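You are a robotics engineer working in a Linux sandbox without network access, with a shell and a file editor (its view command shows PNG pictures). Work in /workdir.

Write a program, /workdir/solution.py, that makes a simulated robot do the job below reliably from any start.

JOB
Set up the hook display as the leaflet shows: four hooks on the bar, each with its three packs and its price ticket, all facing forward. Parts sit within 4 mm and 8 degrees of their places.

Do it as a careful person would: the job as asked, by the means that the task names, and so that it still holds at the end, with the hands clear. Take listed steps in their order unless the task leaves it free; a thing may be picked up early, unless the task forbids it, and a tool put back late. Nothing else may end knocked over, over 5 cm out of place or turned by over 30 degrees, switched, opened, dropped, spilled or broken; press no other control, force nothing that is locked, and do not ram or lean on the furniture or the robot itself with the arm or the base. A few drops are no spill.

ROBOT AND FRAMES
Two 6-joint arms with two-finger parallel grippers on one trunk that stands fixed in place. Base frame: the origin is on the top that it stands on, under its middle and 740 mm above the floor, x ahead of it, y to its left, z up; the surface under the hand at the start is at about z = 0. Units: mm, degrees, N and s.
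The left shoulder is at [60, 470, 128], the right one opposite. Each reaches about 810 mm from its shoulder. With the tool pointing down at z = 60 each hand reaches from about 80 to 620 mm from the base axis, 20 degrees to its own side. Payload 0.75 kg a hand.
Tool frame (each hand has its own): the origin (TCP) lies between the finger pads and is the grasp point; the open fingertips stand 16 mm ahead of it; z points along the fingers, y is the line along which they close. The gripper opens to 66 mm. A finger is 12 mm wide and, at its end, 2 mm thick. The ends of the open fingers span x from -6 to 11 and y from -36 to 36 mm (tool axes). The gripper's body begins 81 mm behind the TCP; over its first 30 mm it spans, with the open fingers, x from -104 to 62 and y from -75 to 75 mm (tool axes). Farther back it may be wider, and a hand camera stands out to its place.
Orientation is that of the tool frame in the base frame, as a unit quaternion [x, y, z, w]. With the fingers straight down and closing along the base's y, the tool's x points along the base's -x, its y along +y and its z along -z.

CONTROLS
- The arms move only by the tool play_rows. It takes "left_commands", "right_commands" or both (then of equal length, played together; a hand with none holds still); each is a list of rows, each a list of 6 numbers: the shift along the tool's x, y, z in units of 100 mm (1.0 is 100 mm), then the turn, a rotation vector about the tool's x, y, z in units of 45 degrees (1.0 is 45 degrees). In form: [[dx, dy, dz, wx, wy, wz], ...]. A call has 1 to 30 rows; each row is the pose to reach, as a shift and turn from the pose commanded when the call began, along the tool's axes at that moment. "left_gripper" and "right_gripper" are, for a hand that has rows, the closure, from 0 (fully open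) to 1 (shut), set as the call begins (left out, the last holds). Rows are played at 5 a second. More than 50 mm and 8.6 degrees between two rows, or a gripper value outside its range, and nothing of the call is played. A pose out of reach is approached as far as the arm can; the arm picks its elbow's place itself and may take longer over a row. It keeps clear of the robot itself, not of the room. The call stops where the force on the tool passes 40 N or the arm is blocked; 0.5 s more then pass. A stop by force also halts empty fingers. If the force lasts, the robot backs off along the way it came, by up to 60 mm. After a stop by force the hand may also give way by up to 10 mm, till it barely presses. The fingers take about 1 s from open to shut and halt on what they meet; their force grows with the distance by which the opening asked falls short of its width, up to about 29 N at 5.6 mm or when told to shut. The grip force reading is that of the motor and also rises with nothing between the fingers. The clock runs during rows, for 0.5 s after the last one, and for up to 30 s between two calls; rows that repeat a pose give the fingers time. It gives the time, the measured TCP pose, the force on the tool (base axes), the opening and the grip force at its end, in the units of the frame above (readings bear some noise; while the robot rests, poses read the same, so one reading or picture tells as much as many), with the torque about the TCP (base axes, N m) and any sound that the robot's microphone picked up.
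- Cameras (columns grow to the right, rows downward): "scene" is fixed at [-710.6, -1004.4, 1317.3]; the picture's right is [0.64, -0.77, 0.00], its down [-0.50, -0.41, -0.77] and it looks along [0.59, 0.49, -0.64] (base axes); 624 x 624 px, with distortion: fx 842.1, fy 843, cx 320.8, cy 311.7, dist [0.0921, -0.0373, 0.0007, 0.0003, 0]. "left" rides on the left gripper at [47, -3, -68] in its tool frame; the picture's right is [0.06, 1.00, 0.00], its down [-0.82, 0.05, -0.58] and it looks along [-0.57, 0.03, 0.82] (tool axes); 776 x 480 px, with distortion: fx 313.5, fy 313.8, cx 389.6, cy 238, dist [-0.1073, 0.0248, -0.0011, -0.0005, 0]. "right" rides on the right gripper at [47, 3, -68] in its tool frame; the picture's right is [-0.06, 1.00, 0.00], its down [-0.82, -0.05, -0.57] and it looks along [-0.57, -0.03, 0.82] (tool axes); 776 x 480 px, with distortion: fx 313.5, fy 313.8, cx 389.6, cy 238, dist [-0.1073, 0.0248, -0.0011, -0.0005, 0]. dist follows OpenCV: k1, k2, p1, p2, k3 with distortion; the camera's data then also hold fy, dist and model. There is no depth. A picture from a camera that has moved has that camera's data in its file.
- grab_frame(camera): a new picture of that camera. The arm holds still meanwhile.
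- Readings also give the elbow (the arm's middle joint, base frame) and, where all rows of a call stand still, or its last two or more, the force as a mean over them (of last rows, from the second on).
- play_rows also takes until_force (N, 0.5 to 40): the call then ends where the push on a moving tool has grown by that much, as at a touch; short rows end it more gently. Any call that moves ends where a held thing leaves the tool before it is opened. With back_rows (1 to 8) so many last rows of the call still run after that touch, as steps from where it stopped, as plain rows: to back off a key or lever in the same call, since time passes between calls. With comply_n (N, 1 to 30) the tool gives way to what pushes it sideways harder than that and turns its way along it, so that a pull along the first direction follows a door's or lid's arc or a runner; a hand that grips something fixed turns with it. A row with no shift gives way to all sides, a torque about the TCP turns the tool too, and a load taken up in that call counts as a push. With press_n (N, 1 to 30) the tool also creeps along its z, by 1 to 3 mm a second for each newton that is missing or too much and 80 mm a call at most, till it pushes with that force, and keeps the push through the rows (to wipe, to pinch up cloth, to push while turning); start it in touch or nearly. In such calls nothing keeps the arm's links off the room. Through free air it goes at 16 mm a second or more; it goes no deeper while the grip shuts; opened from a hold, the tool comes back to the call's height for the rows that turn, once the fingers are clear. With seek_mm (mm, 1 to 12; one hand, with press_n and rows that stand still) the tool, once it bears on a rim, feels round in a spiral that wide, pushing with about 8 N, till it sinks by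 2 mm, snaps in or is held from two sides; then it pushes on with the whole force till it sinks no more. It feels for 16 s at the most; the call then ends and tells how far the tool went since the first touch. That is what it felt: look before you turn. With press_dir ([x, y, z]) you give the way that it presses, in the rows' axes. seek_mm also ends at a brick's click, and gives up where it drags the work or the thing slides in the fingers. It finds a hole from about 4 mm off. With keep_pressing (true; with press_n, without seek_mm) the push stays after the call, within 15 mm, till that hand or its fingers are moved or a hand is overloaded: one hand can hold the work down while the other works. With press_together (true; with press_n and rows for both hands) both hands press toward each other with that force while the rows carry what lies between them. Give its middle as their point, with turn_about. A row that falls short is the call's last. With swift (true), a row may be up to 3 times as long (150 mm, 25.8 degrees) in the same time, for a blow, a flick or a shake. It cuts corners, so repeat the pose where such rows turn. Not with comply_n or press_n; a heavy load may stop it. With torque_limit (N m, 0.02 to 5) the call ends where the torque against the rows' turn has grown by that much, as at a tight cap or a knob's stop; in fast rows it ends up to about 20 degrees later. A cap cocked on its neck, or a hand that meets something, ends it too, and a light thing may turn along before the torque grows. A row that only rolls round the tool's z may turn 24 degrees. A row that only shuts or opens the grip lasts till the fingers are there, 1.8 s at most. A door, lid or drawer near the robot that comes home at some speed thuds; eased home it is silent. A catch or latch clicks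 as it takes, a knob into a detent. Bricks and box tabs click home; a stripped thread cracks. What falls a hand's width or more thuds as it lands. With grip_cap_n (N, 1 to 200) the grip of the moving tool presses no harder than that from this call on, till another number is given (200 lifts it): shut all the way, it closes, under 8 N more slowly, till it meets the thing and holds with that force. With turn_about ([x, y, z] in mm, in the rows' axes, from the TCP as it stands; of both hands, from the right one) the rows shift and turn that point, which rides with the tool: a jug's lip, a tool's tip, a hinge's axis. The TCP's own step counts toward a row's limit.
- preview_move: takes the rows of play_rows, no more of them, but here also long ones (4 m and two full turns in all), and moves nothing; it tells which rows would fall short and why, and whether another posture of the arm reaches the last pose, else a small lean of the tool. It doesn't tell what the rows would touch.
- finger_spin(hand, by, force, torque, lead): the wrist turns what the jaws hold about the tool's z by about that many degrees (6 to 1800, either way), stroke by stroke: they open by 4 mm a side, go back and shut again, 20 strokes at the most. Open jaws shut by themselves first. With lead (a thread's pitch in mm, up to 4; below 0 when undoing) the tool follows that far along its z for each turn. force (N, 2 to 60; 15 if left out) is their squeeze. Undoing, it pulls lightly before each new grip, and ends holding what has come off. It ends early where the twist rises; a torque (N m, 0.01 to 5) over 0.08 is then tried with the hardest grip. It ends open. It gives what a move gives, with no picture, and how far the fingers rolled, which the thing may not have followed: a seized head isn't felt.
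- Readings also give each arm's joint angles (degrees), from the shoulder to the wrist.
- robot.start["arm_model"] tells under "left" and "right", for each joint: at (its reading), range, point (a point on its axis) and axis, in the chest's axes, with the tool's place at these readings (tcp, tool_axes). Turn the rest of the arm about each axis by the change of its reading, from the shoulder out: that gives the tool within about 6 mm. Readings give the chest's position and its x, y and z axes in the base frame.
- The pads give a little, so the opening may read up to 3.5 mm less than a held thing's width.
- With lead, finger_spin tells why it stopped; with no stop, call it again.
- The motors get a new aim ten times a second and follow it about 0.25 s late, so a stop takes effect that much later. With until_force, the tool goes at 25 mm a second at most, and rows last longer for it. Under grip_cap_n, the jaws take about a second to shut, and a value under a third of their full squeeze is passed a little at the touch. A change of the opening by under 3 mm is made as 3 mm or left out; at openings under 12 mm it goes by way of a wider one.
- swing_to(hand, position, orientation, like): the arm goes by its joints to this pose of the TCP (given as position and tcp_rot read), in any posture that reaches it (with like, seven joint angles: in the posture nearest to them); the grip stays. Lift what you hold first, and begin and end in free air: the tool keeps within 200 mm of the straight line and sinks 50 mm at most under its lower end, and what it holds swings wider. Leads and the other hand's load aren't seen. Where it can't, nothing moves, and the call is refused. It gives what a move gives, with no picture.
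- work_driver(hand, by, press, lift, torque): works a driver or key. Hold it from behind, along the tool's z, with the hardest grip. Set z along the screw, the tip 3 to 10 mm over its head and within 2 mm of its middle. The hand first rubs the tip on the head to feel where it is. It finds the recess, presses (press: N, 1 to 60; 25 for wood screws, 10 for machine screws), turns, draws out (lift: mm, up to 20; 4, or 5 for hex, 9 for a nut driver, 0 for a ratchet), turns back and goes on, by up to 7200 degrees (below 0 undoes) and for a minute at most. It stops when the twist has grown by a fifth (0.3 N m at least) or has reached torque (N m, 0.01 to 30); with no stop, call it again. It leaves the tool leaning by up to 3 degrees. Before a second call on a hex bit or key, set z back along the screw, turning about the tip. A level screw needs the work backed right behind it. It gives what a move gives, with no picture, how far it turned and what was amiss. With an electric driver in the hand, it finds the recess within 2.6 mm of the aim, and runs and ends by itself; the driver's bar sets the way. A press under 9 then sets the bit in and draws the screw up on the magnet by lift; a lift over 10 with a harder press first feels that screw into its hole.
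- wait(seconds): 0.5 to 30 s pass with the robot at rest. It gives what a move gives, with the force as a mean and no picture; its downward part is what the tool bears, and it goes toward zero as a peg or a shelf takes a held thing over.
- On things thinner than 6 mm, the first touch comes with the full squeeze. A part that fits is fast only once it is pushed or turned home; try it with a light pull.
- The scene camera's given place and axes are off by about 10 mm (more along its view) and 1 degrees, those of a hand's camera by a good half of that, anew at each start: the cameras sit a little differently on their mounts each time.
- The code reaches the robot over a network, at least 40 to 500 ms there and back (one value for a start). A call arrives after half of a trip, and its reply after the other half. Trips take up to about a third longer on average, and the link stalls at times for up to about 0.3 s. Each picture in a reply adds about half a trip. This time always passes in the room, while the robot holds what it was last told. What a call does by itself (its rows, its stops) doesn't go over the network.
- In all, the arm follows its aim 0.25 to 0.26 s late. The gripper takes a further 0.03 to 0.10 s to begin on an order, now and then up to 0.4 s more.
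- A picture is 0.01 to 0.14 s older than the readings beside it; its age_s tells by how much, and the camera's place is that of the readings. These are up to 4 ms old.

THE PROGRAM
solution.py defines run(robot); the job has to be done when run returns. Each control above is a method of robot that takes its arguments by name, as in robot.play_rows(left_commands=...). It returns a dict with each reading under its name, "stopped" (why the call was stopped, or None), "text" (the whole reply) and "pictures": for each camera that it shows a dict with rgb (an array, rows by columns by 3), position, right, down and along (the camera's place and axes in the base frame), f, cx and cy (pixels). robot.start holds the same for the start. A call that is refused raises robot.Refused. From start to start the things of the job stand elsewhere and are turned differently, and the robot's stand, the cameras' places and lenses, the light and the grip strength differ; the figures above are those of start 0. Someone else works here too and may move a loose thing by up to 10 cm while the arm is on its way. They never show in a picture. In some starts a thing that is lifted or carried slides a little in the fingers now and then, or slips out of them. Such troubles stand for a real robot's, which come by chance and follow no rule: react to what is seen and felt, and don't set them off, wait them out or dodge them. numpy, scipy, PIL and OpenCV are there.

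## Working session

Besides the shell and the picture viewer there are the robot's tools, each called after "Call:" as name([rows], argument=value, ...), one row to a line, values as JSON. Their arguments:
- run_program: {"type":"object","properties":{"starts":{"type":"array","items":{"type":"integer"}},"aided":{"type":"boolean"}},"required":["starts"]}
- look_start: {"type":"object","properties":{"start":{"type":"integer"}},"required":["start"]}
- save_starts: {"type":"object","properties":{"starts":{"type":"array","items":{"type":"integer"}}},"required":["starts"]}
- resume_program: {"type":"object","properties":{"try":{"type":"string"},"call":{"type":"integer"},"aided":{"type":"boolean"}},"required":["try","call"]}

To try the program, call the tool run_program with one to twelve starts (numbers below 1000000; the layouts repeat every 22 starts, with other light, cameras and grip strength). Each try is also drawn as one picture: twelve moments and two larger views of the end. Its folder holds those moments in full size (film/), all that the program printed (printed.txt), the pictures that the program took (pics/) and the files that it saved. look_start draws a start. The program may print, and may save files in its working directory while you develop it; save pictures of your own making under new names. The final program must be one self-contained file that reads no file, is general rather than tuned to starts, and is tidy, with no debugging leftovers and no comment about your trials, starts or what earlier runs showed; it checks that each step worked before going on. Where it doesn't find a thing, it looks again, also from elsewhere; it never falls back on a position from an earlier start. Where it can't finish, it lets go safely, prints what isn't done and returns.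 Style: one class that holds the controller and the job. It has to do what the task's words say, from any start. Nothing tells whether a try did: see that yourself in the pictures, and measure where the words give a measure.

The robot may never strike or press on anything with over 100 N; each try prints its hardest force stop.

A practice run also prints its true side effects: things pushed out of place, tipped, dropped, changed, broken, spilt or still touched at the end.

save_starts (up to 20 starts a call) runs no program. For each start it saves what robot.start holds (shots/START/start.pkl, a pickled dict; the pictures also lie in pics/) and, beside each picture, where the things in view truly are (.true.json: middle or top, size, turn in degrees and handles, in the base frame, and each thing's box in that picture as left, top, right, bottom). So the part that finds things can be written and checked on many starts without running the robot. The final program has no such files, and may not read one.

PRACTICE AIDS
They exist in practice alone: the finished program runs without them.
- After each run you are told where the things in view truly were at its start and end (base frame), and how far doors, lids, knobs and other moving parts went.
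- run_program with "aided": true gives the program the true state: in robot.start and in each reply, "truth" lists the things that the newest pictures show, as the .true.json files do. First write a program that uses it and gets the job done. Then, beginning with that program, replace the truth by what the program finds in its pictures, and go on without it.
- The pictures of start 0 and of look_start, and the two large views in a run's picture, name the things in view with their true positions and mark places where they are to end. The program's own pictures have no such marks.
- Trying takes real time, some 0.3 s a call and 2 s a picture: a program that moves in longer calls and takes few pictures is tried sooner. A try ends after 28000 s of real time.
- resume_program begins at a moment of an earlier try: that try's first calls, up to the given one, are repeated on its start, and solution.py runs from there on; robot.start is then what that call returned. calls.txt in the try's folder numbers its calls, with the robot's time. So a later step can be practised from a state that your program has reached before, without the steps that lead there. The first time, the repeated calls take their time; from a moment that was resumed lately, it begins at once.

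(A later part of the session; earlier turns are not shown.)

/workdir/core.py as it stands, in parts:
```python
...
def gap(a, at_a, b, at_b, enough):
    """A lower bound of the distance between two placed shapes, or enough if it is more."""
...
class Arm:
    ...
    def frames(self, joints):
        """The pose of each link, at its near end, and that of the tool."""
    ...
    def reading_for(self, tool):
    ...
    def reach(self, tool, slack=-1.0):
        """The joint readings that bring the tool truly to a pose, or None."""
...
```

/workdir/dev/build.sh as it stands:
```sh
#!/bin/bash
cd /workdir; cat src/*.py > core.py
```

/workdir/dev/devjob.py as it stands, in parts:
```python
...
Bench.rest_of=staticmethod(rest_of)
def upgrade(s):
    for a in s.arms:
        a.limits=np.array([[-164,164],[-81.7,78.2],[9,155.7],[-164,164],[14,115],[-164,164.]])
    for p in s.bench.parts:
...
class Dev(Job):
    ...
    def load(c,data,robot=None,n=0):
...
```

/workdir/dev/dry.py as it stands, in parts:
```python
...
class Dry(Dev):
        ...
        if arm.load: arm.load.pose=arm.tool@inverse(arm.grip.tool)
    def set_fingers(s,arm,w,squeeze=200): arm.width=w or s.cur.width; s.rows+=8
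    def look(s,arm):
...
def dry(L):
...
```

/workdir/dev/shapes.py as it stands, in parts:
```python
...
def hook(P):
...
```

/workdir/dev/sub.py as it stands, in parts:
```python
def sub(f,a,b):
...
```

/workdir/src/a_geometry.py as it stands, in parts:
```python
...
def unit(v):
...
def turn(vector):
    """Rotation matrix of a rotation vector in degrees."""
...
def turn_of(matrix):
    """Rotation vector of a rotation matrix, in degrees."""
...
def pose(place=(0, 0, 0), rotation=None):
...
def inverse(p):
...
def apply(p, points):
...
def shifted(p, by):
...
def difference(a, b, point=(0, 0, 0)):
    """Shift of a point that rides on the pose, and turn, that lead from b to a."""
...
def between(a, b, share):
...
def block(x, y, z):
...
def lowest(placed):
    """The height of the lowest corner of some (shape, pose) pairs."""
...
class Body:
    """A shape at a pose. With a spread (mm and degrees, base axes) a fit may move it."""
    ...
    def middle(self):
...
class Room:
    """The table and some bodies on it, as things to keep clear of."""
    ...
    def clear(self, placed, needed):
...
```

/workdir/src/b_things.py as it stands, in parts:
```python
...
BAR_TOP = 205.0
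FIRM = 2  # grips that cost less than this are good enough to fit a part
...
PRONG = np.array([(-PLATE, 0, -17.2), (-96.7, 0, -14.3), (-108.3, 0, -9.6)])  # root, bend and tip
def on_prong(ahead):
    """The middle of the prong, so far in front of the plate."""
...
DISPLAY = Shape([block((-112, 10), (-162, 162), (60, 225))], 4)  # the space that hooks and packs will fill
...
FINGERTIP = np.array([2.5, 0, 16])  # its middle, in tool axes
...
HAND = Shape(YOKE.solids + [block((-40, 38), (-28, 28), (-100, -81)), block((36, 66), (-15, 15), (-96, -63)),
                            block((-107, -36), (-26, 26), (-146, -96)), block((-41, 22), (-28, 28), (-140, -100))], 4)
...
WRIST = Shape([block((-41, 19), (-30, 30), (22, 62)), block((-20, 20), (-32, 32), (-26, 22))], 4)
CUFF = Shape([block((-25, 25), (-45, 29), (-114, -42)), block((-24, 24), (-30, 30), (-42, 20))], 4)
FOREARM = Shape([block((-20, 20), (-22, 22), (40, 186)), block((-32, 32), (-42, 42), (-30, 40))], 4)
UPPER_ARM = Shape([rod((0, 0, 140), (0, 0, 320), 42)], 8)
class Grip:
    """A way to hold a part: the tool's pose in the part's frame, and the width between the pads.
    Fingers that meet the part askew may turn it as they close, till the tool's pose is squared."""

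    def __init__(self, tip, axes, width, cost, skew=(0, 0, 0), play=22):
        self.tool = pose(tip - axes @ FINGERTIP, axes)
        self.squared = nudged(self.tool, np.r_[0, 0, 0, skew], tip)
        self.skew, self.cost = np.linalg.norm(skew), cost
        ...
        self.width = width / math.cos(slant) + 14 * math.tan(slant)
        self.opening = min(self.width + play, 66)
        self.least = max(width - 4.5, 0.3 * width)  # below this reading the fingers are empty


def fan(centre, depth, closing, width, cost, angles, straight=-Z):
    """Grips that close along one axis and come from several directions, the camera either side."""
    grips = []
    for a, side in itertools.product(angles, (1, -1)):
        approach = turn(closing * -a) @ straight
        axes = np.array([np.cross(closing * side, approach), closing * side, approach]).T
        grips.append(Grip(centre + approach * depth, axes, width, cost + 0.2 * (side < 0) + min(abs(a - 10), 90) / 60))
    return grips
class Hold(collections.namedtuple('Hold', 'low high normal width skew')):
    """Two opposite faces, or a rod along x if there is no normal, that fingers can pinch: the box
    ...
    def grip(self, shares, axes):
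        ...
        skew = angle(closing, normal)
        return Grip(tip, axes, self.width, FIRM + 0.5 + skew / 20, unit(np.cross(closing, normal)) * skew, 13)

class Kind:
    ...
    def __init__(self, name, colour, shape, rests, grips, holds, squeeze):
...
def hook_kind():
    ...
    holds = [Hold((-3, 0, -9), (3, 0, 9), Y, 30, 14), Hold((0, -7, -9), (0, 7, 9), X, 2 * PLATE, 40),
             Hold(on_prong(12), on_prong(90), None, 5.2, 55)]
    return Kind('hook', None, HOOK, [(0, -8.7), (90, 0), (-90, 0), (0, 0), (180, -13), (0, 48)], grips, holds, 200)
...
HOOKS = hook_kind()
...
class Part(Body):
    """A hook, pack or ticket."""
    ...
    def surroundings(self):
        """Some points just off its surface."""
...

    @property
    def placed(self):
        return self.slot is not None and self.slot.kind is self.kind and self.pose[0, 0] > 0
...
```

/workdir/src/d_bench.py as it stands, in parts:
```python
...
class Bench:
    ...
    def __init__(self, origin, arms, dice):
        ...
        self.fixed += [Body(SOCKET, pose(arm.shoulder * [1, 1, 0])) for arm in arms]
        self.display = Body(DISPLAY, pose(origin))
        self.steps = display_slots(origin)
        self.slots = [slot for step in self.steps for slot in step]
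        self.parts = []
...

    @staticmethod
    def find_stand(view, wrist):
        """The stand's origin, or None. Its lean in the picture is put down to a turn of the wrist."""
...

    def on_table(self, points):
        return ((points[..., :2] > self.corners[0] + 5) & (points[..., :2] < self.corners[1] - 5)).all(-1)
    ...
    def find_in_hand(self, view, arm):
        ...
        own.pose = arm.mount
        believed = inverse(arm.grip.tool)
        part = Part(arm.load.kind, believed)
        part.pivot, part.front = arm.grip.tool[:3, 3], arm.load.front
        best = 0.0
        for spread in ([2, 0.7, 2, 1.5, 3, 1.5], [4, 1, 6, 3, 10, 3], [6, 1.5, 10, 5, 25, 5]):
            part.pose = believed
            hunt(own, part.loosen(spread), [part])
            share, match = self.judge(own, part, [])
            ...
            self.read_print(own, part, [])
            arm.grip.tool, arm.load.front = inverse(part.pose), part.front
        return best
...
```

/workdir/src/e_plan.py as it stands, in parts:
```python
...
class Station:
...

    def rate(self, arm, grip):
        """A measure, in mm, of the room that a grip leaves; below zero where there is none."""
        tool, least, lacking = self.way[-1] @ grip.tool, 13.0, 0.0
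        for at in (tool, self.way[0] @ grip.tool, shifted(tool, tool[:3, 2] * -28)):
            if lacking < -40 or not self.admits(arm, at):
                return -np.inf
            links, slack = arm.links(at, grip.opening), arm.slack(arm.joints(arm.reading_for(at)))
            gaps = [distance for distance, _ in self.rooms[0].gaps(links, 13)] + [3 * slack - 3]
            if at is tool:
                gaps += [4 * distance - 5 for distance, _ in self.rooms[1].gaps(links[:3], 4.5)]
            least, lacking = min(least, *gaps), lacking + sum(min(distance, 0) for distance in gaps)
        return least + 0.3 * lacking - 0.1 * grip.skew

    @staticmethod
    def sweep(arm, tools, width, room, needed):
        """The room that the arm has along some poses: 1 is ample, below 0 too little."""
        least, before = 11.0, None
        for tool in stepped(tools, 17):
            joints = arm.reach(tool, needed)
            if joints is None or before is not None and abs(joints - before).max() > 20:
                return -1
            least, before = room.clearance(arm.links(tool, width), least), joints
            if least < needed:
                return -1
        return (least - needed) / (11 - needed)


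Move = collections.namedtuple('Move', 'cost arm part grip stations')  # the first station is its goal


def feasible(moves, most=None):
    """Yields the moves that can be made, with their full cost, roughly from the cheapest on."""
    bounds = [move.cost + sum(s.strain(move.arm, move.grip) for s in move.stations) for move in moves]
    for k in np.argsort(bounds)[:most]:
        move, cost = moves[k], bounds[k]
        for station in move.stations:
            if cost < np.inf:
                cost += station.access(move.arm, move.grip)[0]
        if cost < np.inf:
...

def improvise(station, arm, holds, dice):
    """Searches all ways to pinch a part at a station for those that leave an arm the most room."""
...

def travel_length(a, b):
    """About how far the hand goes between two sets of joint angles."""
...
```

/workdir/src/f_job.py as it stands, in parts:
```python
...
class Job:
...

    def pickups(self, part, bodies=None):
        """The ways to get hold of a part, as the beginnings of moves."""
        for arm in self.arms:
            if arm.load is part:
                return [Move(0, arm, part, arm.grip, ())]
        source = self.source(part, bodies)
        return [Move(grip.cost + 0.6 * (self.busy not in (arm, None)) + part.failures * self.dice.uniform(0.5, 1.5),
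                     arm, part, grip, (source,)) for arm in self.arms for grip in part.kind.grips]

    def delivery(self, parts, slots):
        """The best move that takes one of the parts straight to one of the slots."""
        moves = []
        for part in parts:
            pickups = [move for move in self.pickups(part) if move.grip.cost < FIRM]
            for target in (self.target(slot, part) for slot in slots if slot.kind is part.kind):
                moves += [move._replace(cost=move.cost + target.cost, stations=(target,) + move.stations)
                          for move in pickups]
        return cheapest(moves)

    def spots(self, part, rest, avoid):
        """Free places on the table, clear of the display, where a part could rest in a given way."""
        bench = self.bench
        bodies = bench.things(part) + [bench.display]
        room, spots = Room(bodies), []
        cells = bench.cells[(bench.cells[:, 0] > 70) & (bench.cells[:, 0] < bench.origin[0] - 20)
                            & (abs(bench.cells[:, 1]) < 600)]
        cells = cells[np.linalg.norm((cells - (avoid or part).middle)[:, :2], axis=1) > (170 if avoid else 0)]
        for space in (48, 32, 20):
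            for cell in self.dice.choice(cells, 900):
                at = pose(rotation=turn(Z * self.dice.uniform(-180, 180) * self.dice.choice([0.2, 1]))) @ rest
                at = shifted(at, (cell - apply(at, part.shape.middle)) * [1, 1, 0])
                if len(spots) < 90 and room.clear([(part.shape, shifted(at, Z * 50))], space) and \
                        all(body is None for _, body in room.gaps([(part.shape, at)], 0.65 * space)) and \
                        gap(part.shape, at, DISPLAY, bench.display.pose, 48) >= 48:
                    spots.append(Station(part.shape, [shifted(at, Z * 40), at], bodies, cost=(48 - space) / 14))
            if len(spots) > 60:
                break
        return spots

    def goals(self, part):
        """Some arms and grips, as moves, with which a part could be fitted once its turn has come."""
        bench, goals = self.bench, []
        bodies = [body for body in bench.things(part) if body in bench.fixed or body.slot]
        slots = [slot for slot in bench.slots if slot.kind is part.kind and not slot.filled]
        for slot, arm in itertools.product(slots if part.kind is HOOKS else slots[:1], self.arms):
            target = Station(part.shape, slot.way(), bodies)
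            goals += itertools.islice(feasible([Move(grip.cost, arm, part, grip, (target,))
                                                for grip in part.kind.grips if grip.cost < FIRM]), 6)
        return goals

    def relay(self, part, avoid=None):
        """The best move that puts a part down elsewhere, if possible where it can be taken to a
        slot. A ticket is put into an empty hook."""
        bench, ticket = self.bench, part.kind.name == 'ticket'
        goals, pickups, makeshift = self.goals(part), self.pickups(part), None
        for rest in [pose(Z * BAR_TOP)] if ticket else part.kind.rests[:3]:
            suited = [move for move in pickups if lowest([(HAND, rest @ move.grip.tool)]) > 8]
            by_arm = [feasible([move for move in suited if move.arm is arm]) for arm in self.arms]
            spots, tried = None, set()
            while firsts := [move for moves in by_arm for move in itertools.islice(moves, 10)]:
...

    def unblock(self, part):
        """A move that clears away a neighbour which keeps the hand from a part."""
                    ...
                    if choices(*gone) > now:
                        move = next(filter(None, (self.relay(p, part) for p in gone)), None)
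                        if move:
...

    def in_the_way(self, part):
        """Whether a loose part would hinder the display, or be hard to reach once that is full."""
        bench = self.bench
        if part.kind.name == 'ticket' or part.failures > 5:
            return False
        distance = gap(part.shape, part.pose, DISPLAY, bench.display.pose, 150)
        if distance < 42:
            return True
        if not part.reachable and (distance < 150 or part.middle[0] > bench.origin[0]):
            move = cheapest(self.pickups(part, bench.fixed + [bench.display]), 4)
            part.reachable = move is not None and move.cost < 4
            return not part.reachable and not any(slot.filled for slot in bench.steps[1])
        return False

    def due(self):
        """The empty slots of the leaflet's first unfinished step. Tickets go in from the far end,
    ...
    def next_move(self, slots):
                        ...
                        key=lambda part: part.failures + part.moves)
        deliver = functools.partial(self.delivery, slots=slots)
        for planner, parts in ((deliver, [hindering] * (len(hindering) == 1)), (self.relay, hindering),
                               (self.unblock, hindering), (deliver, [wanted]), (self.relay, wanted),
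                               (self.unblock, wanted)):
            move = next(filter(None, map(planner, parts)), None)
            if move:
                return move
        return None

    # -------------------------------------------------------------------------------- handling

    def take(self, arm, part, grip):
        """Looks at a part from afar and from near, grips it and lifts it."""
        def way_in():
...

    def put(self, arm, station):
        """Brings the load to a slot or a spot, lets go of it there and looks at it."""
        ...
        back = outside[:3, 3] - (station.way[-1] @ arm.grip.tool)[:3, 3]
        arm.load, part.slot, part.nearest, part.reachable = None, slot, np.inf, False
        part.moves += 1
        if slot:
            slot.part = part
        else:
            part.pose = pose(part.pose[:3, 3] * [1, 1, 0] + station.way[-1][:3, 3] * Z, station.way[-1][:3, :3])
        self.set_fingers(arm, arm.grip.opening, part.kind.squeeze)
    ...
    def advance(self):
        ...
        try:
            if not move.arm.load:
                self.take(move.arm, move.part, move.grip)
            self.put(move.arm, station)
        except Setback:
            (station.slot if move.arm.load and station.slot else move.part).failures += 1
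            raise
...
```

```bash
cd /workdir && python - <<'E'
import sys; sys.path.insert(0,'dev')
from sub import sub
sub('b_things.py',"""             Hold(on_prong(12), on_prong(90), None, 5.2, 55)]""","""             Hold(on_prong(12), PRONG[1], None, 5.2, 55), Hold(PRONG[1], PRONG[1:].mean(0), None, 5.2, 45)]""")
sub('b_things.py',"block((-25, 25), (-45, 29), (-114, -42)), block((-24, 24), (-30, 30), (-42, 20))","block((-23, 23), (-43, 27), (-113, -42)), block((-22, 22), (-28, 28), (-42, 20))")
sub('b_things.py',"block((-20, 20), (-22, 22), (40, 186))","block((-18, 18), (-18, 18), (40, 187))")
sub('b_things.py',"""    def __init__(self, tip, axes, width, cost, skew=(0, 0, 0), play=22):
""","""    def __init__(self, tip, axes, width, cost, skew=(0, 0, 0), hold=None, shares=None):
        self.hold, self.shares = hold, shares  # what it was made from, unless it is a usual one
""")
sub('b_things.py',"min(self.width + play, 66)","min(self.width + (13 if hold else 22), 66)")
sub('b_things.py',"unit(np.cross(closing, normal)) * skew, 13)","unit(np.cross(closing, normal)) * skew, self, shares)")
s=open('src/e_plan.py').read()
a=s.index('    def rate(self, arm, grip):'); b=s.index('    @staticmethod\n    def sweep')
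s=s[:a]+'''    def rate(self, arm, grip):
        """A measure, in mm, of the room that a grip leaves; below zero where there is none."""
        tool, least, lacking = self.way[-1] @ grip.tool, 13.0, 0.0
        for at in (tool, self.way[0] @ grip.tool, shifted(tool, tool[:3, 2] * -28)):
            if grip.skew > grip.hold.skew or lacking < -40 or not self.admits(arm, at):
                return -np.inf
            links, slack = arm.links(at, grip.opening), arm.slack(arm.joints(arm.reading_for(at)))
            gaps = [distance * (1 if body else 3) for distance, body in self.rooms[0].gaps(links, 13)] + [4 * slack - 3]
            if at is tool:
                gaps += [4 * distance - 5 for distance, body in self.rooms[1].gaps(links[:3], 4.5) if body]
            least, lacking = min(least, *gaps), lacking + sum(min(distance, 0) for distance in gaps)
        return least + 0.3 * lacking - 0.1 * grip.skew

    def polish(self, arm, grip, step, dice):
        """The rating of the best grip found within some degrees of a given one, and that grip."""
        best = self.rate(arm, grip)
        for _ in range(25):
            tried = grip.hold.grip(np.clip(grip.shares + dice.normal(size=3) * step / 25, 0, 1),
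                                   turn(dice.normal(size=3) * step) @ grip.tool[:3, :3])
            if (worth := self.rate(arm, tried)) > best:
                best, grip = worth, tried
        return best, grip

    def improvise(self, arm, holds, dice):
        """Searches all ways to pinch the part for those that leave an arm the most room."""
        found = []
        for axes in Rotation.random(9000, rng=dice).as_matrix():
            hold, shares = holds[dice.integers(len(holds))], dice.uniform(size=3)
            if len(found) < 2400 and self.way[-1][2, :3] @ axes[:, 2] < 0 and \\
                    self.admits(arm, self.way[-1] @ hold.grip(shares, axes).tool):
                grips = [hold.grip(shares, axes @ turn(Z * roll)) for roll in range(0, 360, 20)]
                found += [(self.rate(arm, grip), grip) for grip in grips]
        for count, step in ((24, 7), (12, 4), (6, 2.5), (6, 1.2)):
            found = [self.polish(arm, grip, step, dice)
                     for worth, grip in sorted(found, key=lambda entry: -entry[0])[:count] if worth > -np.inf]
        return [grip for worth, grip in found if worth > -2]

'''+s[b:]
a=s.index('def improvise(station'); b=s.index('def travel_length')
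s=s[:a]+s[b:]
open('src/e_plan.py','w').write(s)

sub('d_bench.py','''        believed = inverse(arm.grip.tool)
        part = Part(arm.load.kind, believed)
        part.pivot, part.front = arm.grip.tool[:3, 3], arm.load.front
        best = 0.0
        for spread in ([2, 0.7, 2, 1.5, 3, 1.5], [4, 1, 6, 3, 10, 3], [6, 1.5, 10, 5, 25, 5]):
            part.pose = believed
''','''        grip, best = arm.grip, 0.0
        part = Part(arm.load.kind, None)
        part.pivot, part.front = apply(grip.tool, FINGERTIP - 6 * Z), arm.load.front
        spreads = ([2, 0.7, 2, 1.5, 3, 1.5], [4, 1, 6, 4, 10, 4], [7, 2, 10, 10, 25, 10])
        for spread, share in itertools.product(spreads, (0, 1, 0.5) if grip.hold else (0,)):
            part.pose = inverse(between(grip.tool, grip.other, share))
''')
sub('d_bench.py',"arm.grip.tool, arm.load.front = inverse(part.pose), part.front","grip.tool, arm.load.front = inverse(part.pose), part.front")
sub('b_things.py',"may turn it as they close, till the tool's pose is squared.","may turn it square as they close, which gives the other pose.")
sub('b_things.py',"self.squared = ","self.other = ")

s=open('src/f_job.py').read()
a=s.index('    def pickups(self'); b=s.index('    def delivery(')
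s=s[:a]+'''    def pickups(self, part, bodies=None):
        """The ways to get hold of a part, as the beginnings of moves."""
        for arm in self.arms:
            if arm.load is part:
                return [Move(0, arm, part, arm.grip, ())]
        source = self.source(part, bodies)
        return [Move(grip.cost + 0.6 * (self.busy not in (arm, None)) + part.failures * self.dice.uniform(0.5, 1.5),
                     arm, part, grip, (source,)) for arm in self.arms for grip in part.kind.grips + part.grips]

    def awkwardness(self, part, bodies):
        """What it costs to get hold of a part among some bodies."""
        move = cheapest(self.pickups(part, bodies), 5)
        return move.cost - part.failures if move else np.inf

    def examine(self, part):
        """Searches for further grips if the usual ones leave little room at a part."""
        for bodies, bearable in ((self.bench.lasting(part), 3.5), (self.bench.things(part), 9)):
            if part.searches < 6 and self.awkwardness(part, bodies) > bearable + 3 * bool(part.grips):
                part.searches += 1
                for arm in self.arms:
                    part.grips += self.source(part, bodies).improvise(arm, part.kind.holds, self.dice)
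                return

'''+s[b:]
a=s.index('    def spots(self'); b=s.index('    def unblock(')
s=s[:a]+'''    def spots(self, part, rest, avoid):
        """Free places on the table where a part could rest in a given way. They are clear of the
        display, unless the part is due and so will not stay."""
        bench = self.bench
        passing = avoid is None and any(slot.kind is part.kind for slot in self.due())
        bodies = bench.things(part) + [bench.display] * (not passing)
        room, spots = Room(bodies), []
        cells = bench.cells[(bench.cells[:, 0] > 70) & (bench.cells[:, 0] < bench.origin[0] - 60)
                            & (abs(bench.cells[:, 1]) < 600)]
        if avoid is not None:
            cells = cells[np.linalg.norm((cells - avoid)[:, :2], axis=1) > 190]
        odds = 1 + 4 * (abs(cells[:, 1]) < 150)
        for space in (48, 32, 20):
            for cell in self.dice.choice(cells, 900, p=odds / odds.sum()):
                at = pose(rotation=turn(Z * self.dice.uniform(-180, 180) * self.dice.choice([0.2, 1]))) @ rest
                at = shifted(at, (cell - apply(at, part.shape.middle)) * [1, 1, 0])
                if len(spots) < 120 and room.clear([(part.shape, shifted(at, Z * 50))], space) and \\
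                        all(body is None for _, body in room.gaps([(part.shape, at)], 0.65 * space)):
                    hindering = gap(part.shape, at, DISPLAY, bench.display.pose, 48) < 48
                    if passing or not hindering:
                        spots.append(Station(part.shape, [shifted(at, Z * 40), at], bodies, None,
                                             (48 - space) / 14 + hindering))
            if len(spots) > 80:
                break
        return spots

    def goals(self, part):
        """Some arms and grips, as moves, with which a part could be fitted once its turn has come."""
        bench, goals = self.bench, []
        slots = [slot for slot in bench.slots if slot.kind is part.kind and not slot.filled]
        for slot, arm in itertools.product(slots if part.kind is HOOKS else slots[:1], self.arms):
            target = Station(part.shape, slot.way(), bench.lasting(part))
            goals += itertools.islice(feasible([Move(grip.cost, arm, part, grip, (target,))
                                                for grip in part.kind.grips if grip.cost < FIRM]), 6)
        return goals

    def relays(self, part, avoid=None):
        """Yields moves that put a part down elsewhere, the best first, each with whether the part
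        could be taken to a slot from there. A ticket is put into an empty hook."""
        bench, ticket = self.bench, part.kind.name == 'ticket'
        goals, pickups = self.goals(part), self.pickups(part)
        for rest in [pose(Z * BAR_TOP)] if ticket else part.kind.rests[:3]:
            suited = [move for move in pickups if lowest([(HAND, rest @ move.grip.tool)]) > 8]
            by_arm = [feasible([move for move in suited if move.arm is arm]) for arm in self.arms]
            spots, tried = None, set()
            while len(tried) < 16 and (firsts := [move for moves in by_arm for move in itertools.islice(moves, 10)]):
                if spots is None:
                    spots = [self.target(slot, part) for slot in bench.steps[-1] if slot.hook.part and not slot.part
                             ] if ticket else self.spots(part, rest, avoid)
                moves = []
                for spot in spots:
                    onward = min((goal.cost + spot.strain(goal.arm, goal.grip) for goal in goals), default=np.inf)
                    far = np.linalg.norm((spot.way[-1] - part.pose)[:2, 3]) / 700
                    aside = np.linalg.norm((spot.way[-1][:3, 3] - bench.middle)[:2]) / 150
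                    moves += [move._replace(cost=move.cost + spot.cost + far + min(onward, 8 + aside), stations=(spot,))
                              for move in firsts if spot not in tried]
                for move in feasible(moves, 400, tried):
                    tried.add(move.stations[0])
                    yield move, any(feasible([goal._replace(stations=move.stations) for goal in goals]))
            if tried:
                return

    def relay(self, part, avoid=None, makeshift=True):
        """The best of those moves from which the part can go on; else, as a makeshift, the best."""
        first = None
        for move, leads_on in self.relays(part, avoid):
            if leads_on:
                return move
            first = first or move
        return first if makeshift else None

    def clear_middle(self, part):
        """A move that makes room for a part where both hands can reach it."""
        def distance(other):
            return np.linalg.norm((other.middle - self.bench.middle)[:2])

        others = [p for p in self.bench.loose() if p is not part and p.slot is None and p.moves < 4 and distance(p) < 150]
        if any(feasible(self.pickups(part))):
            return next(filter(None, (self.relay(p, self.bench.middle) for p in sorted(others, key=distance))), None)
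        return None

'''+s[b:]
a=s.index('    def in_the_way('); b=s.index('    def due(')
s=s[:a]+'''    def in_the_way(self, part):
        """Whether a loose part would hinder the display, or be hard to reach once that is full."""
        bench = self.bench
        if part.kind.name == 'ticket' or part.failures > 5:
            return False
        distance = gap(part.shape, part.pose, DISPLAY, bench.display.pose, 150)
        if distance < 42:
            return True
        if not part.reachable and (distance < 150 or part.middle[0] > bench.origin[0]):
            part.reachable = not part.grips and self.awkwardness(part, bench.fixed + [bench.display]) < 3.5
            return not part.reachable and not any(slot.filled for slot in bench.steps[1])
        return False

'''+s[b:]
a=s.index('        deliver = functools.partial(self.delivery'); b=s.index('    # -------------------------------------------------------------------------------- handling')
s=s[:a]+'''        deliver = functools.partial(self.delivery, slots=slots)
        pass_on = functools.partial(self.relay, makeshift=False)
        for planner, parts in ((self.examine, hindering), (deliver, [hindering] * (len(hindering) == 1)),
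                               (self.relay, hindering), (self.unblock, hindering), (deliver, [wanted]),
                               (pass_on, wanted), (self.examine, wanted), (self.unblock, wanted),
                               (self.relay, [part for part in wanted if not part.moves or part.pose[2, 2] < 0.9]),
                               (self.clear_middle, wanted), (self.relay, wanted)):
            move = next(filter(None, map(planner, parts)), None)
            if move:
                return move
        return None

'''+s[b:]
a=s.index('    def take(self'); b=s.index('    def put(self')
s=s[:a]+'''    def approach(self, arm, part, grip, tool):
        """The grip, the part's way up and the hand's way in, for the part as it was last seen. A grip
        that was searched for keeps the tool turned as it was, or is searched for afresh."""
        if part not in self.bench.parts:
            raise Setback(f'a {part.kind} is not where it was')
        source = self.source(part)
        if grip.hold:
            grip = grip.hold.grip(grip.shares, (inverse(part.pose) @ tool)[:3, :3])
            for step in (1, 1, 2, 1):
                if source.rate(arm, grip) + 0.1 * grip.skew < 8:
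                    grip = source.polish(arm, grip, step, self.dice)[1]
        outside = source.way_in(arm, grip)
        if outside is None:
            raise Setback(f'the hand no longer fits at a {part.kind}')
        return grip, source.way, outside

    def take(self, arm, part, grip):
        """Looks at a part from afar and from near, grips it and lifts it."""
        grip, way, outside = self.approach(arm, part, grip, part.pose @ grip.tool)
        near = arm.reach(outside)
        above = [shifted(outside, Z * up - outside[:3, 2] * back) for back in (20, 50, 80, 110, 140) for up in (0, 40)]
        above += [arm.frames(near - [0, back, 0, 0, 0, 0])[5] for back in (10, 16)]
        if abs(arm.width - 66) > 3:
            self.set_fingers(arm, 66)
        _, joints = self.vantage([arm], part.surroundings(), tools=above, then=near)
        if joints is not None:
            self.travel(arm, joints)
            self.look(arm)
        for _ in range(3):
            grip, way, outside = self.approach(arm, part, grip, outside)
            if abs(arm.width - grip.opening) > 3:
                self.set_fingers(arm, grip.opening)
            self.travel(arm, arm.reach(outside))
            before = part.pose
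            view = self.look(arm)
            grip, way, outside = self.approach(arm, part, grip, outside)
            if part.seen == view.number and np.linalg.norm(difference(part.pose, before)) < 7:
                break
        else:
            self.bench.forget(part)
            raise Setback(f'a {part.kind} does not show clearly')
        tool = part.pose @ grip.tool
        self.glide(arm, [outside, tool] if np.linalg.norm(difference(outside, arm.tool)) > 4 else [tool])
        if np.linalg.norm(self.settle(arm, tool, 1.6)) < 5:
            self.set_fingers(arm, 0, part.kind.squeeze)
        if not grip.least < arm.width < grip.width + 2.5:
            self.set_fingers(arm, grip.opening)
            self.glide(arm, [outside])
            self.look(arm)
            raise Setback(f'the fingers missed a {part.kind}')
        arm.load, arm.grip = part, grip.closed(inverse(arm.tool) @ tool, arm.width)
        if part.slot:
            part.slot.part, part.slot = None, None
        self.glide(arm, [shifted(arm.tool, (at - way[-1])[:3, 3]) for at in way[-2::-1]])
        self.look(arm)

'''+s[b:]
s=s.replace("self.relay(p, part) for p in gone","self.relay(p, part.middle) for p in gone")
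s=s.replace("""        arm.load, part.slot, part.nearest, part.reachable = None, slot, np.inf, False
        part.moves += 1
        if slot:
            slot.part = part
        else:
""","""        arm.load = None
        part.leave(slot)
        if slot is None:
""")
s=s.replace("""            if not move.arm.load:
                self.take(move.arm, move.part, move.grip)
            self.put(move.arm, station)
""","""            if not move.arm.load:
                self.take(move.arm, move.part, move.grip)
            if station.way_in(move.arm, copy.copy(move.arm.grip)) is not None:
                self.put(move.arm, station)
""")
open('src/f_job.py','w').write(s)
sub('b_things.py','''  # below this reading the fingers are empty
''','''  # below this reading the fingers are empty

    def closed(self, miss, width):
        """The grip as it is once the fingers, which missed their aim a little, have shut to a width."""
        grip = copy.copy(self)
        if width < (self.least + self.width) / 2:
            grip.tool, grip.other = self.other, self.tool
        grip.tool, grip.width = grip.tool @ inverse(pose(miss[:3, 3] * [1, 0, 1], turn(turn_of(miss) * Y))), width
        return grip
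''')
sub('b_things.py','''    @property
    def placed(self):''','''    def leave(self, slot):
        """Notes that it was put down, in a slot or on the table."""
        self.slot, self.nearest, self.reachable, self.grips, self.searches = slot, np.inf, False, [], 0
        self.moves += 1
        if slot:
            slot.part = self

    @property
    def placed(self):''')
sub('e_plan.py','''def feasible(moves, most=None):
    """Yields the moves that can be made, with their full cost, roughly from the cheapest on."""
    bounds = [move.cost + sum(s.strain(move.arm, move.grip) for s in move.stations) for move in moves]
    for k in np.argsort(bounds)[:most]:
''','''def feasible(moves, most=None, spent=()):
    """Yields the moves that can be made, with their full cost, roughly from the cheapest on. It tries
    so many at the most, and none whose goal is spent."""
    bounds = [move.cost + sum(s.strain(move.arm, move.grip) for s in move.stations) for move in moves]
    for k in itertools.islice((k for k in np.argsort(bounds) if moves[k].stations[0] not in spent), most):
''')
sub('d_bench.py','''    def on_table(self''','''    def lasting(self, part):
        """The bodies, other than a part, that cannot be cleared away."""
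        return [body for body in self.things(part) if body in self.fixed or body.slot or body.kind.name == 'ticket']

    def on_table(self''')
sub('d_bench.py',"        self.display = Body(DISPLAY, pose(origin))\n","        self.display = Body(DISPLAY, pose(origin))\n        self.middle = X * (origin[0] - 215)  # where both hands reach well\n")
sub('/workdir/dev/devjob.py',"def upgrade(s):\n","def upgrade(s):\n    s.bench.middle=X*(s.bench.origin[0]-215)\n")
sub('/workdir/dev/dry.py',"arm.width=w or s.cur.width;","arm.width=w or s.cur.least+1;")
E
dev/build.sh; (time dev/par.sh dev/dry.py $(seq 0 11)) 2>&1 | cut -c1-200
```

```text
0 moves 28 rows 4421 looks 165 cpu 23 undone [] parts 20
1 moves 25 rows 3778 looks 148 cpu 50 undone ['red ticket', 'yellow ticket'] parts 20
Traceback (most recent call last):
  File "/workdir/dev/dry.py", line 42, in <module>
    if __name__=='__main__': dry(int(sys.argv[1]))
                             ~~~^^^^^^^^^^^^^^^^^^
  File "/workdir/dev/dry.py", line 38, in dry
    try: s.work()
         ~~~~~~^^
  File "/workdir/core.py", line 2226, in work
    if not self.advance():
           ~~~~~~~~~~~~^^
  File "/workdir/dev/devjob.py", line 115, in advance
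    try: return Job.advance(s)
                ~~~~~~~~~~~^^^
  File "/workdir/core.py", line 2206, in advance
    move = self.next_move(slots)
  File "/workdir/dev/dry.py", line 22, in next_move
    m=Dev.next_move(s,slots)
  File "/workdir/dev/devjob.py", line 98, in next_move
    t=time.process_time(); m=Job.next_move(s,slots)
                             ~~~~~~~~~~~~~^^^^^^^^^
  File "/workdir/core.py", line 2048, in next_move
    return self.delivery(held, slots) or self.relay(held[0])
                                         ~~~~~~~~~~^^^^^^^^^
  File "/workdir/core.py", line 1984, in relay
    for move, leads_on in self.relays(part, avoid):
                          ~~~~~~~~~~~^^^^^^^^^^^^^
  File "/workdir/core.py", line 1964, in relays
    while len(tried) < 16 and (firsts := [move for moves in by_arm for move in itertools.islice(moves, 10)]):
                                                                               ~~~~~~~~~~~~~~~~^^^^^^^^^^^
  File "/workdir/core.py", line 1567, in feasible
    for k in itertools.islice((k for k in np.argsort(bounds) if moves[k].stations[0] not in spent), most):
             ~~~~~~~~~~~~~~~~^^^^^^^^^^^^^^^^^^^^^^^^^^^^^^^^^^^^^^^^^^^^^^^^^^^^^^^^^^^^^^^^^^^^^^^^^^^^
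  File "/workdir/core.py", line 1567, in <genexpr>
    for k in itertools.islice((k for k in np.argsort(bounds) if moves[k].stations[0] not in spent), most):
                                                                ~~~~~~~~~~~~~~~~~^^^
IndexError: tuple index out of range
Setback: the right arm finds no clear route.
Traceback (most recent call last):
  File "/workdir/dev/dry.py", line 42, in <module>
    if __name__=='__main__': dry(int(sys.argv[1]))
                             ~~~^^^^^^^^^^^^^^^^^^
  File "/workdir/dev/dry.py", line 38, in dry
    try: s.work()
         ~~~~~~^^
  File "/workdir/core.py", line 2226, in work
    if not self.advance():
           ~~~~~~~~~~~~^^
  File "/workdir/dev/devjob.py", line 115, in advance
    try: return Job.advance(s)
                ~~~~~~~~~~~^^^
  File "/workdir/core.py", line 2206, in advance
    move = self.next_move(slots)
  File "/workdir/dev/dry.py", line 22, in next_move
    m=Dev.next_move(s,slots)
  File "/workdir/dev/devjob.py", line 98, in next_move
    t=time.process_time(); m=Job.next_move(s,slots)
                             ~~~~~~~~~~~~~^^^^^^^^^
  File "/workdir/core.py", line 2048, in next_move
    return self.delivery(held, slots) or self.relay(held[0])
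                                         ~~~~~~~~~~^^^^^^^^^
  File "/workdir/core.py", line 1984, in relay
    for move, leads_on in self.relays(part, avoid):
                          ~~~~~~~~~~~^^^^^^^^^^^^^
  File "/workdir/core.py", line 1964, in relays
    while len(tried) < 16 and (firsts := [move for moves in by_arm for move in itertools.islice(moves, 10)]):
                                                                               ~~~~~~~~~~~~~~~~^^^^^^^^^^^
  File "/workdir/core.py", line 1567, in feasible
    for k in itertools.islice((k for k in np.argsort(bounds) if moves[k].stations[0] not in spent), most):
             ~~~~~~~~~~~~~~~~^^^^^^^^^^^^^^^^^^^^^^^^^^^^^^^^^^^^^^^^^^^^^^^^^^^^^^^^^^^^^^^^^^^^^^^^^^^^
  File "/workdir/core.py", line 1567, in <genexpr>
    for k in itertools.islice((k for k in np.argsort(bounds) if moves[k].stations[0] not in spent), most):
                                                                ~~~~~~~~~~~~~~~~~^^^
IndexError: tuple index out of range
Setback: the left arm finds no clear route.
Setback: the left arm finds no clear route.
Setback: the left arm finds no clear route.
Setback: the left arm finds no clear route.
Traceback (most recent call last):
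  File "/workdir/dev/dry.py", line 42, in <module>
    if __name__=='__main__': dry(int(sys.argv[1]))
                             ~~~^^^^^^^^^^^^^^^^^^
  File "/workdir/dev/dry.py", line 38, in dry
    try: s.work()
         ~~~~~~^^
  File "/workdir/core.py", line 2226, in work
    if not self.advance():
           ~~~~~~~~~~~~^^
  File "/workdir/dev/devjob.py", line 115, in advance
    try: return Job.advance(s)
                ~~~~~~~~~~~^^^
  File "/workdir/core.py", line 2206, in advance
    move = self.next_move(slots)
  File "/workdir/dev/dry.py", line 22, in next_move
    m=Dev.next_move(s,slots)
  File "/workdir/dev/devjob.py", line 98, in next_move
    t=time.process_time(); m=Job.next_move(s,slots)
                             ~~~~~~~~~~~~~^^^^^^^^^
  File "/workdir/core.py", line 2048, in next_move
    return self.delivery(held, slots) or self.relay(held[0])
                                         ~~~~~~~~~~^^^^^^^^^
  File "/workdir/core.py", line 1984, in relay
    for move, leads_on in self.relays(part, avoid):
                          ~~~~~~~~~~~^^^^^^^^^^^^^
  File "/workdir/core.py", line 1964, in relays
    while len(tried) < 16 and (firsts := [move for moves in by_arm for move in itertools.islice(moves, 10)]):
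                                                                               ~~~~~~~~~~~~~~~~^^^^^^^^^^^
  File "/workdir/core.py", line 1567, in feasible
    for k in itertools.islice((k for k in np.argsort(bounds) if moves[k].stations[0] not in spent), most):
             ~~~~~~~~~~~~~~~~^^^^^^^^^^^^^^^^^^^^^^^^^^^^^^^^^^^^^^^^^^^^^^^^^^^^^^^^^^^^^^^^^^^^^^^^^^^^
  File "/workdir/core.py", line 1567, in <genexpr>
    for k in itertools.islice((k for k in np.argsort(bounds) if moves[k].stations[0] not in spent), most):
                                                                ~~~~~~~~~~~~~~~~~^^^
IndexError: tuple index out of range
5 moves 28 rows 4342 looks 164 cpu 23 undone [] parts 20
6 moves 28 rows 4311 looks 164 cpu 49 undone [] parts 20
Setback: the left arm finds no clear route.
Traceback (most recent call last):
  File "/workdir/dev/dry.py", line 42, in <module>
    if __name__=='__main__': dry(int(sys.argv[1]))
                             ~~~^^^^^^^^^^^^^^^^^^
  File "/workdir/dev/dry.py", line 38, in dry
    try: s.work()
         ~~~~~~^^
  File "/workdir/core.py", line 2226, in work
    if not self.advance():
           ~~~~~~~~~~~~^^
  File "/workdir/dev/devjob.py", line 115, in advance
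    try: return Job.advance(s)
                ~~~~~~~~~~~^^^
  File "/workdir/core.py", line 2206, in advance
    move = self.next_move(slots)
  File "/workdir/dev/dry.py", line 22, in next_move
    m=Dev.next_move(s,slots)
  File "/workdir/dev/devjob.py", line 98, in next_move
    t=time.process_time(); m=Job.next_move(s,slots)
                             ~~~~~~~~~~~~~^^^^^^^^^
  File "/workdir/core.py", line 2048, in next_move
    return self.delivery(held, slots) or self.relay(held[0])
                                         ~~~~~~~~~~^^^^^^^^^
  File "/workdir/core.py", line 1984, in relay
    for move, leads_on in self.relays(part, avoid):
                          ~~~~~~~~~~~^^^^^^^^^^^^^
  File "/workdir/core.py", line 1964, in relays
    while len(tried) < 16 and (firsts := [move for moves in by_arm for move in itertools.islice(moves, 10)]):
                                                                               ~~~~~~~~~~~~~~~~^^^^^^^^^^^
  File "/workdir/core.py", line 1567, in feasible
    for k in itertools.islice((k for k in np.argsort(bounds) if moves[k].stations[0] not in spent), most):
             ~~~~~~~~~~~~~~~~^^^^^^^^^^^^^^^^^^^^^^^^^^^^^^^^^^^^^^^^^^^^^^^^^^^^^^^^^^^^^^^^^^^^^^^^^^^^
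  File "/workdir/core.py", line 1567, in <genexpr>
    for k in itertools.islice((k for k in np.argsort(bounds) if moves[k].stations[0] not in spent), most):
                                                                ~~~~~~~~~~~~~~~~~^^^
IndexError: tuple index out of range
8 moves 31 rows 4496 looks 181 cpu 25 undone [] parts 20
9 moves 9 rows 1286 looks 51 cpu 53 undone ['hook 3', 'green pack 1', 'blue pack 1'] parts 20
Traceback (most recent call last):
  File "/workdir/dev/dry.py", line 42, in <module>
    if __name__=='__main__': dry(int(sys.argv[1]))
                             ~~~^^^^^^^^^^^^^^^^^^
  File "/workdir/dev/dry.py", line 38, in dry
    try: s.work()
         ~~~~~~^^
  File "/workdir/core.py", line 2226, in work
    if not self.advance():
           ~~~~~~~~~~~~^^
  File "/workdir/dev/devjob.py", line 115, in advance
    try: return Job.advance(s)
                ~~~~~~~~~~~^^^
  File "/workdir/core.py", line 2206, in advance
    move = self.next_move(slots)
  File "/workdir/dev/dry.py", line 22, in next_move
    m=Dev.next_move(s,slots)
  File "/workdir/dev/devjob.py", line 98, in next_move
    t=time.process_time(); m=Job.next_move(s,slots)
                             ~~~~~~~~~~~~~^^^^^^^^^
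  File "/workdir/core.py", line 2048, in next_move
    return self.delivery(held, slots) or self.relay(held[0])
                                         ~~~~~~~~~~^^^^^^^^^
  File "/workdir/core.py", line 1984, in relay
    for move, leads_on in self.relays(part, avoid):
                          ~~~~~~~~~~~^^^^^^^^^^^^^
  File "/workdir/core.py", line 1964, in relays
    while len(tried) < 16 and (firsts := [move for moves in by_arm for move in itertools.islice(moves, 10)]):
                                                                               ~~~~~~~~~~~~~~~~^^^^^^^^^^^
  File "/workdir/core.py", line 1567, in feasible
    for k in itertools.islice((k for k in np.argsort(bounds) if moves[k].stations[0] not in spent), most):
             ~~~~~~~~~~~~~~~~^^^^^^^^^^^^^^^^^^^^^^^^^^^^^^^^^^^^^^^^^^^^^^^^^^^^^^^^^^^^^^^^^^^^^^^^^^^^
  File "/workdir/core.py", line 1567, in <genexpr>
    for k in itertools.islice((k for k in np.argsort(bounds) if moves[k].stations[0] not in spent), most):
                                                                ~~~~~~~~~~~~~~~~~^^^
IndexError: tuple index out of range
11 moves 28 rows 4314 looks 165 cpu 39 undone [] parts 20

real	4m8.766s
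user	8m4.405s
sys	0m1.033s
```

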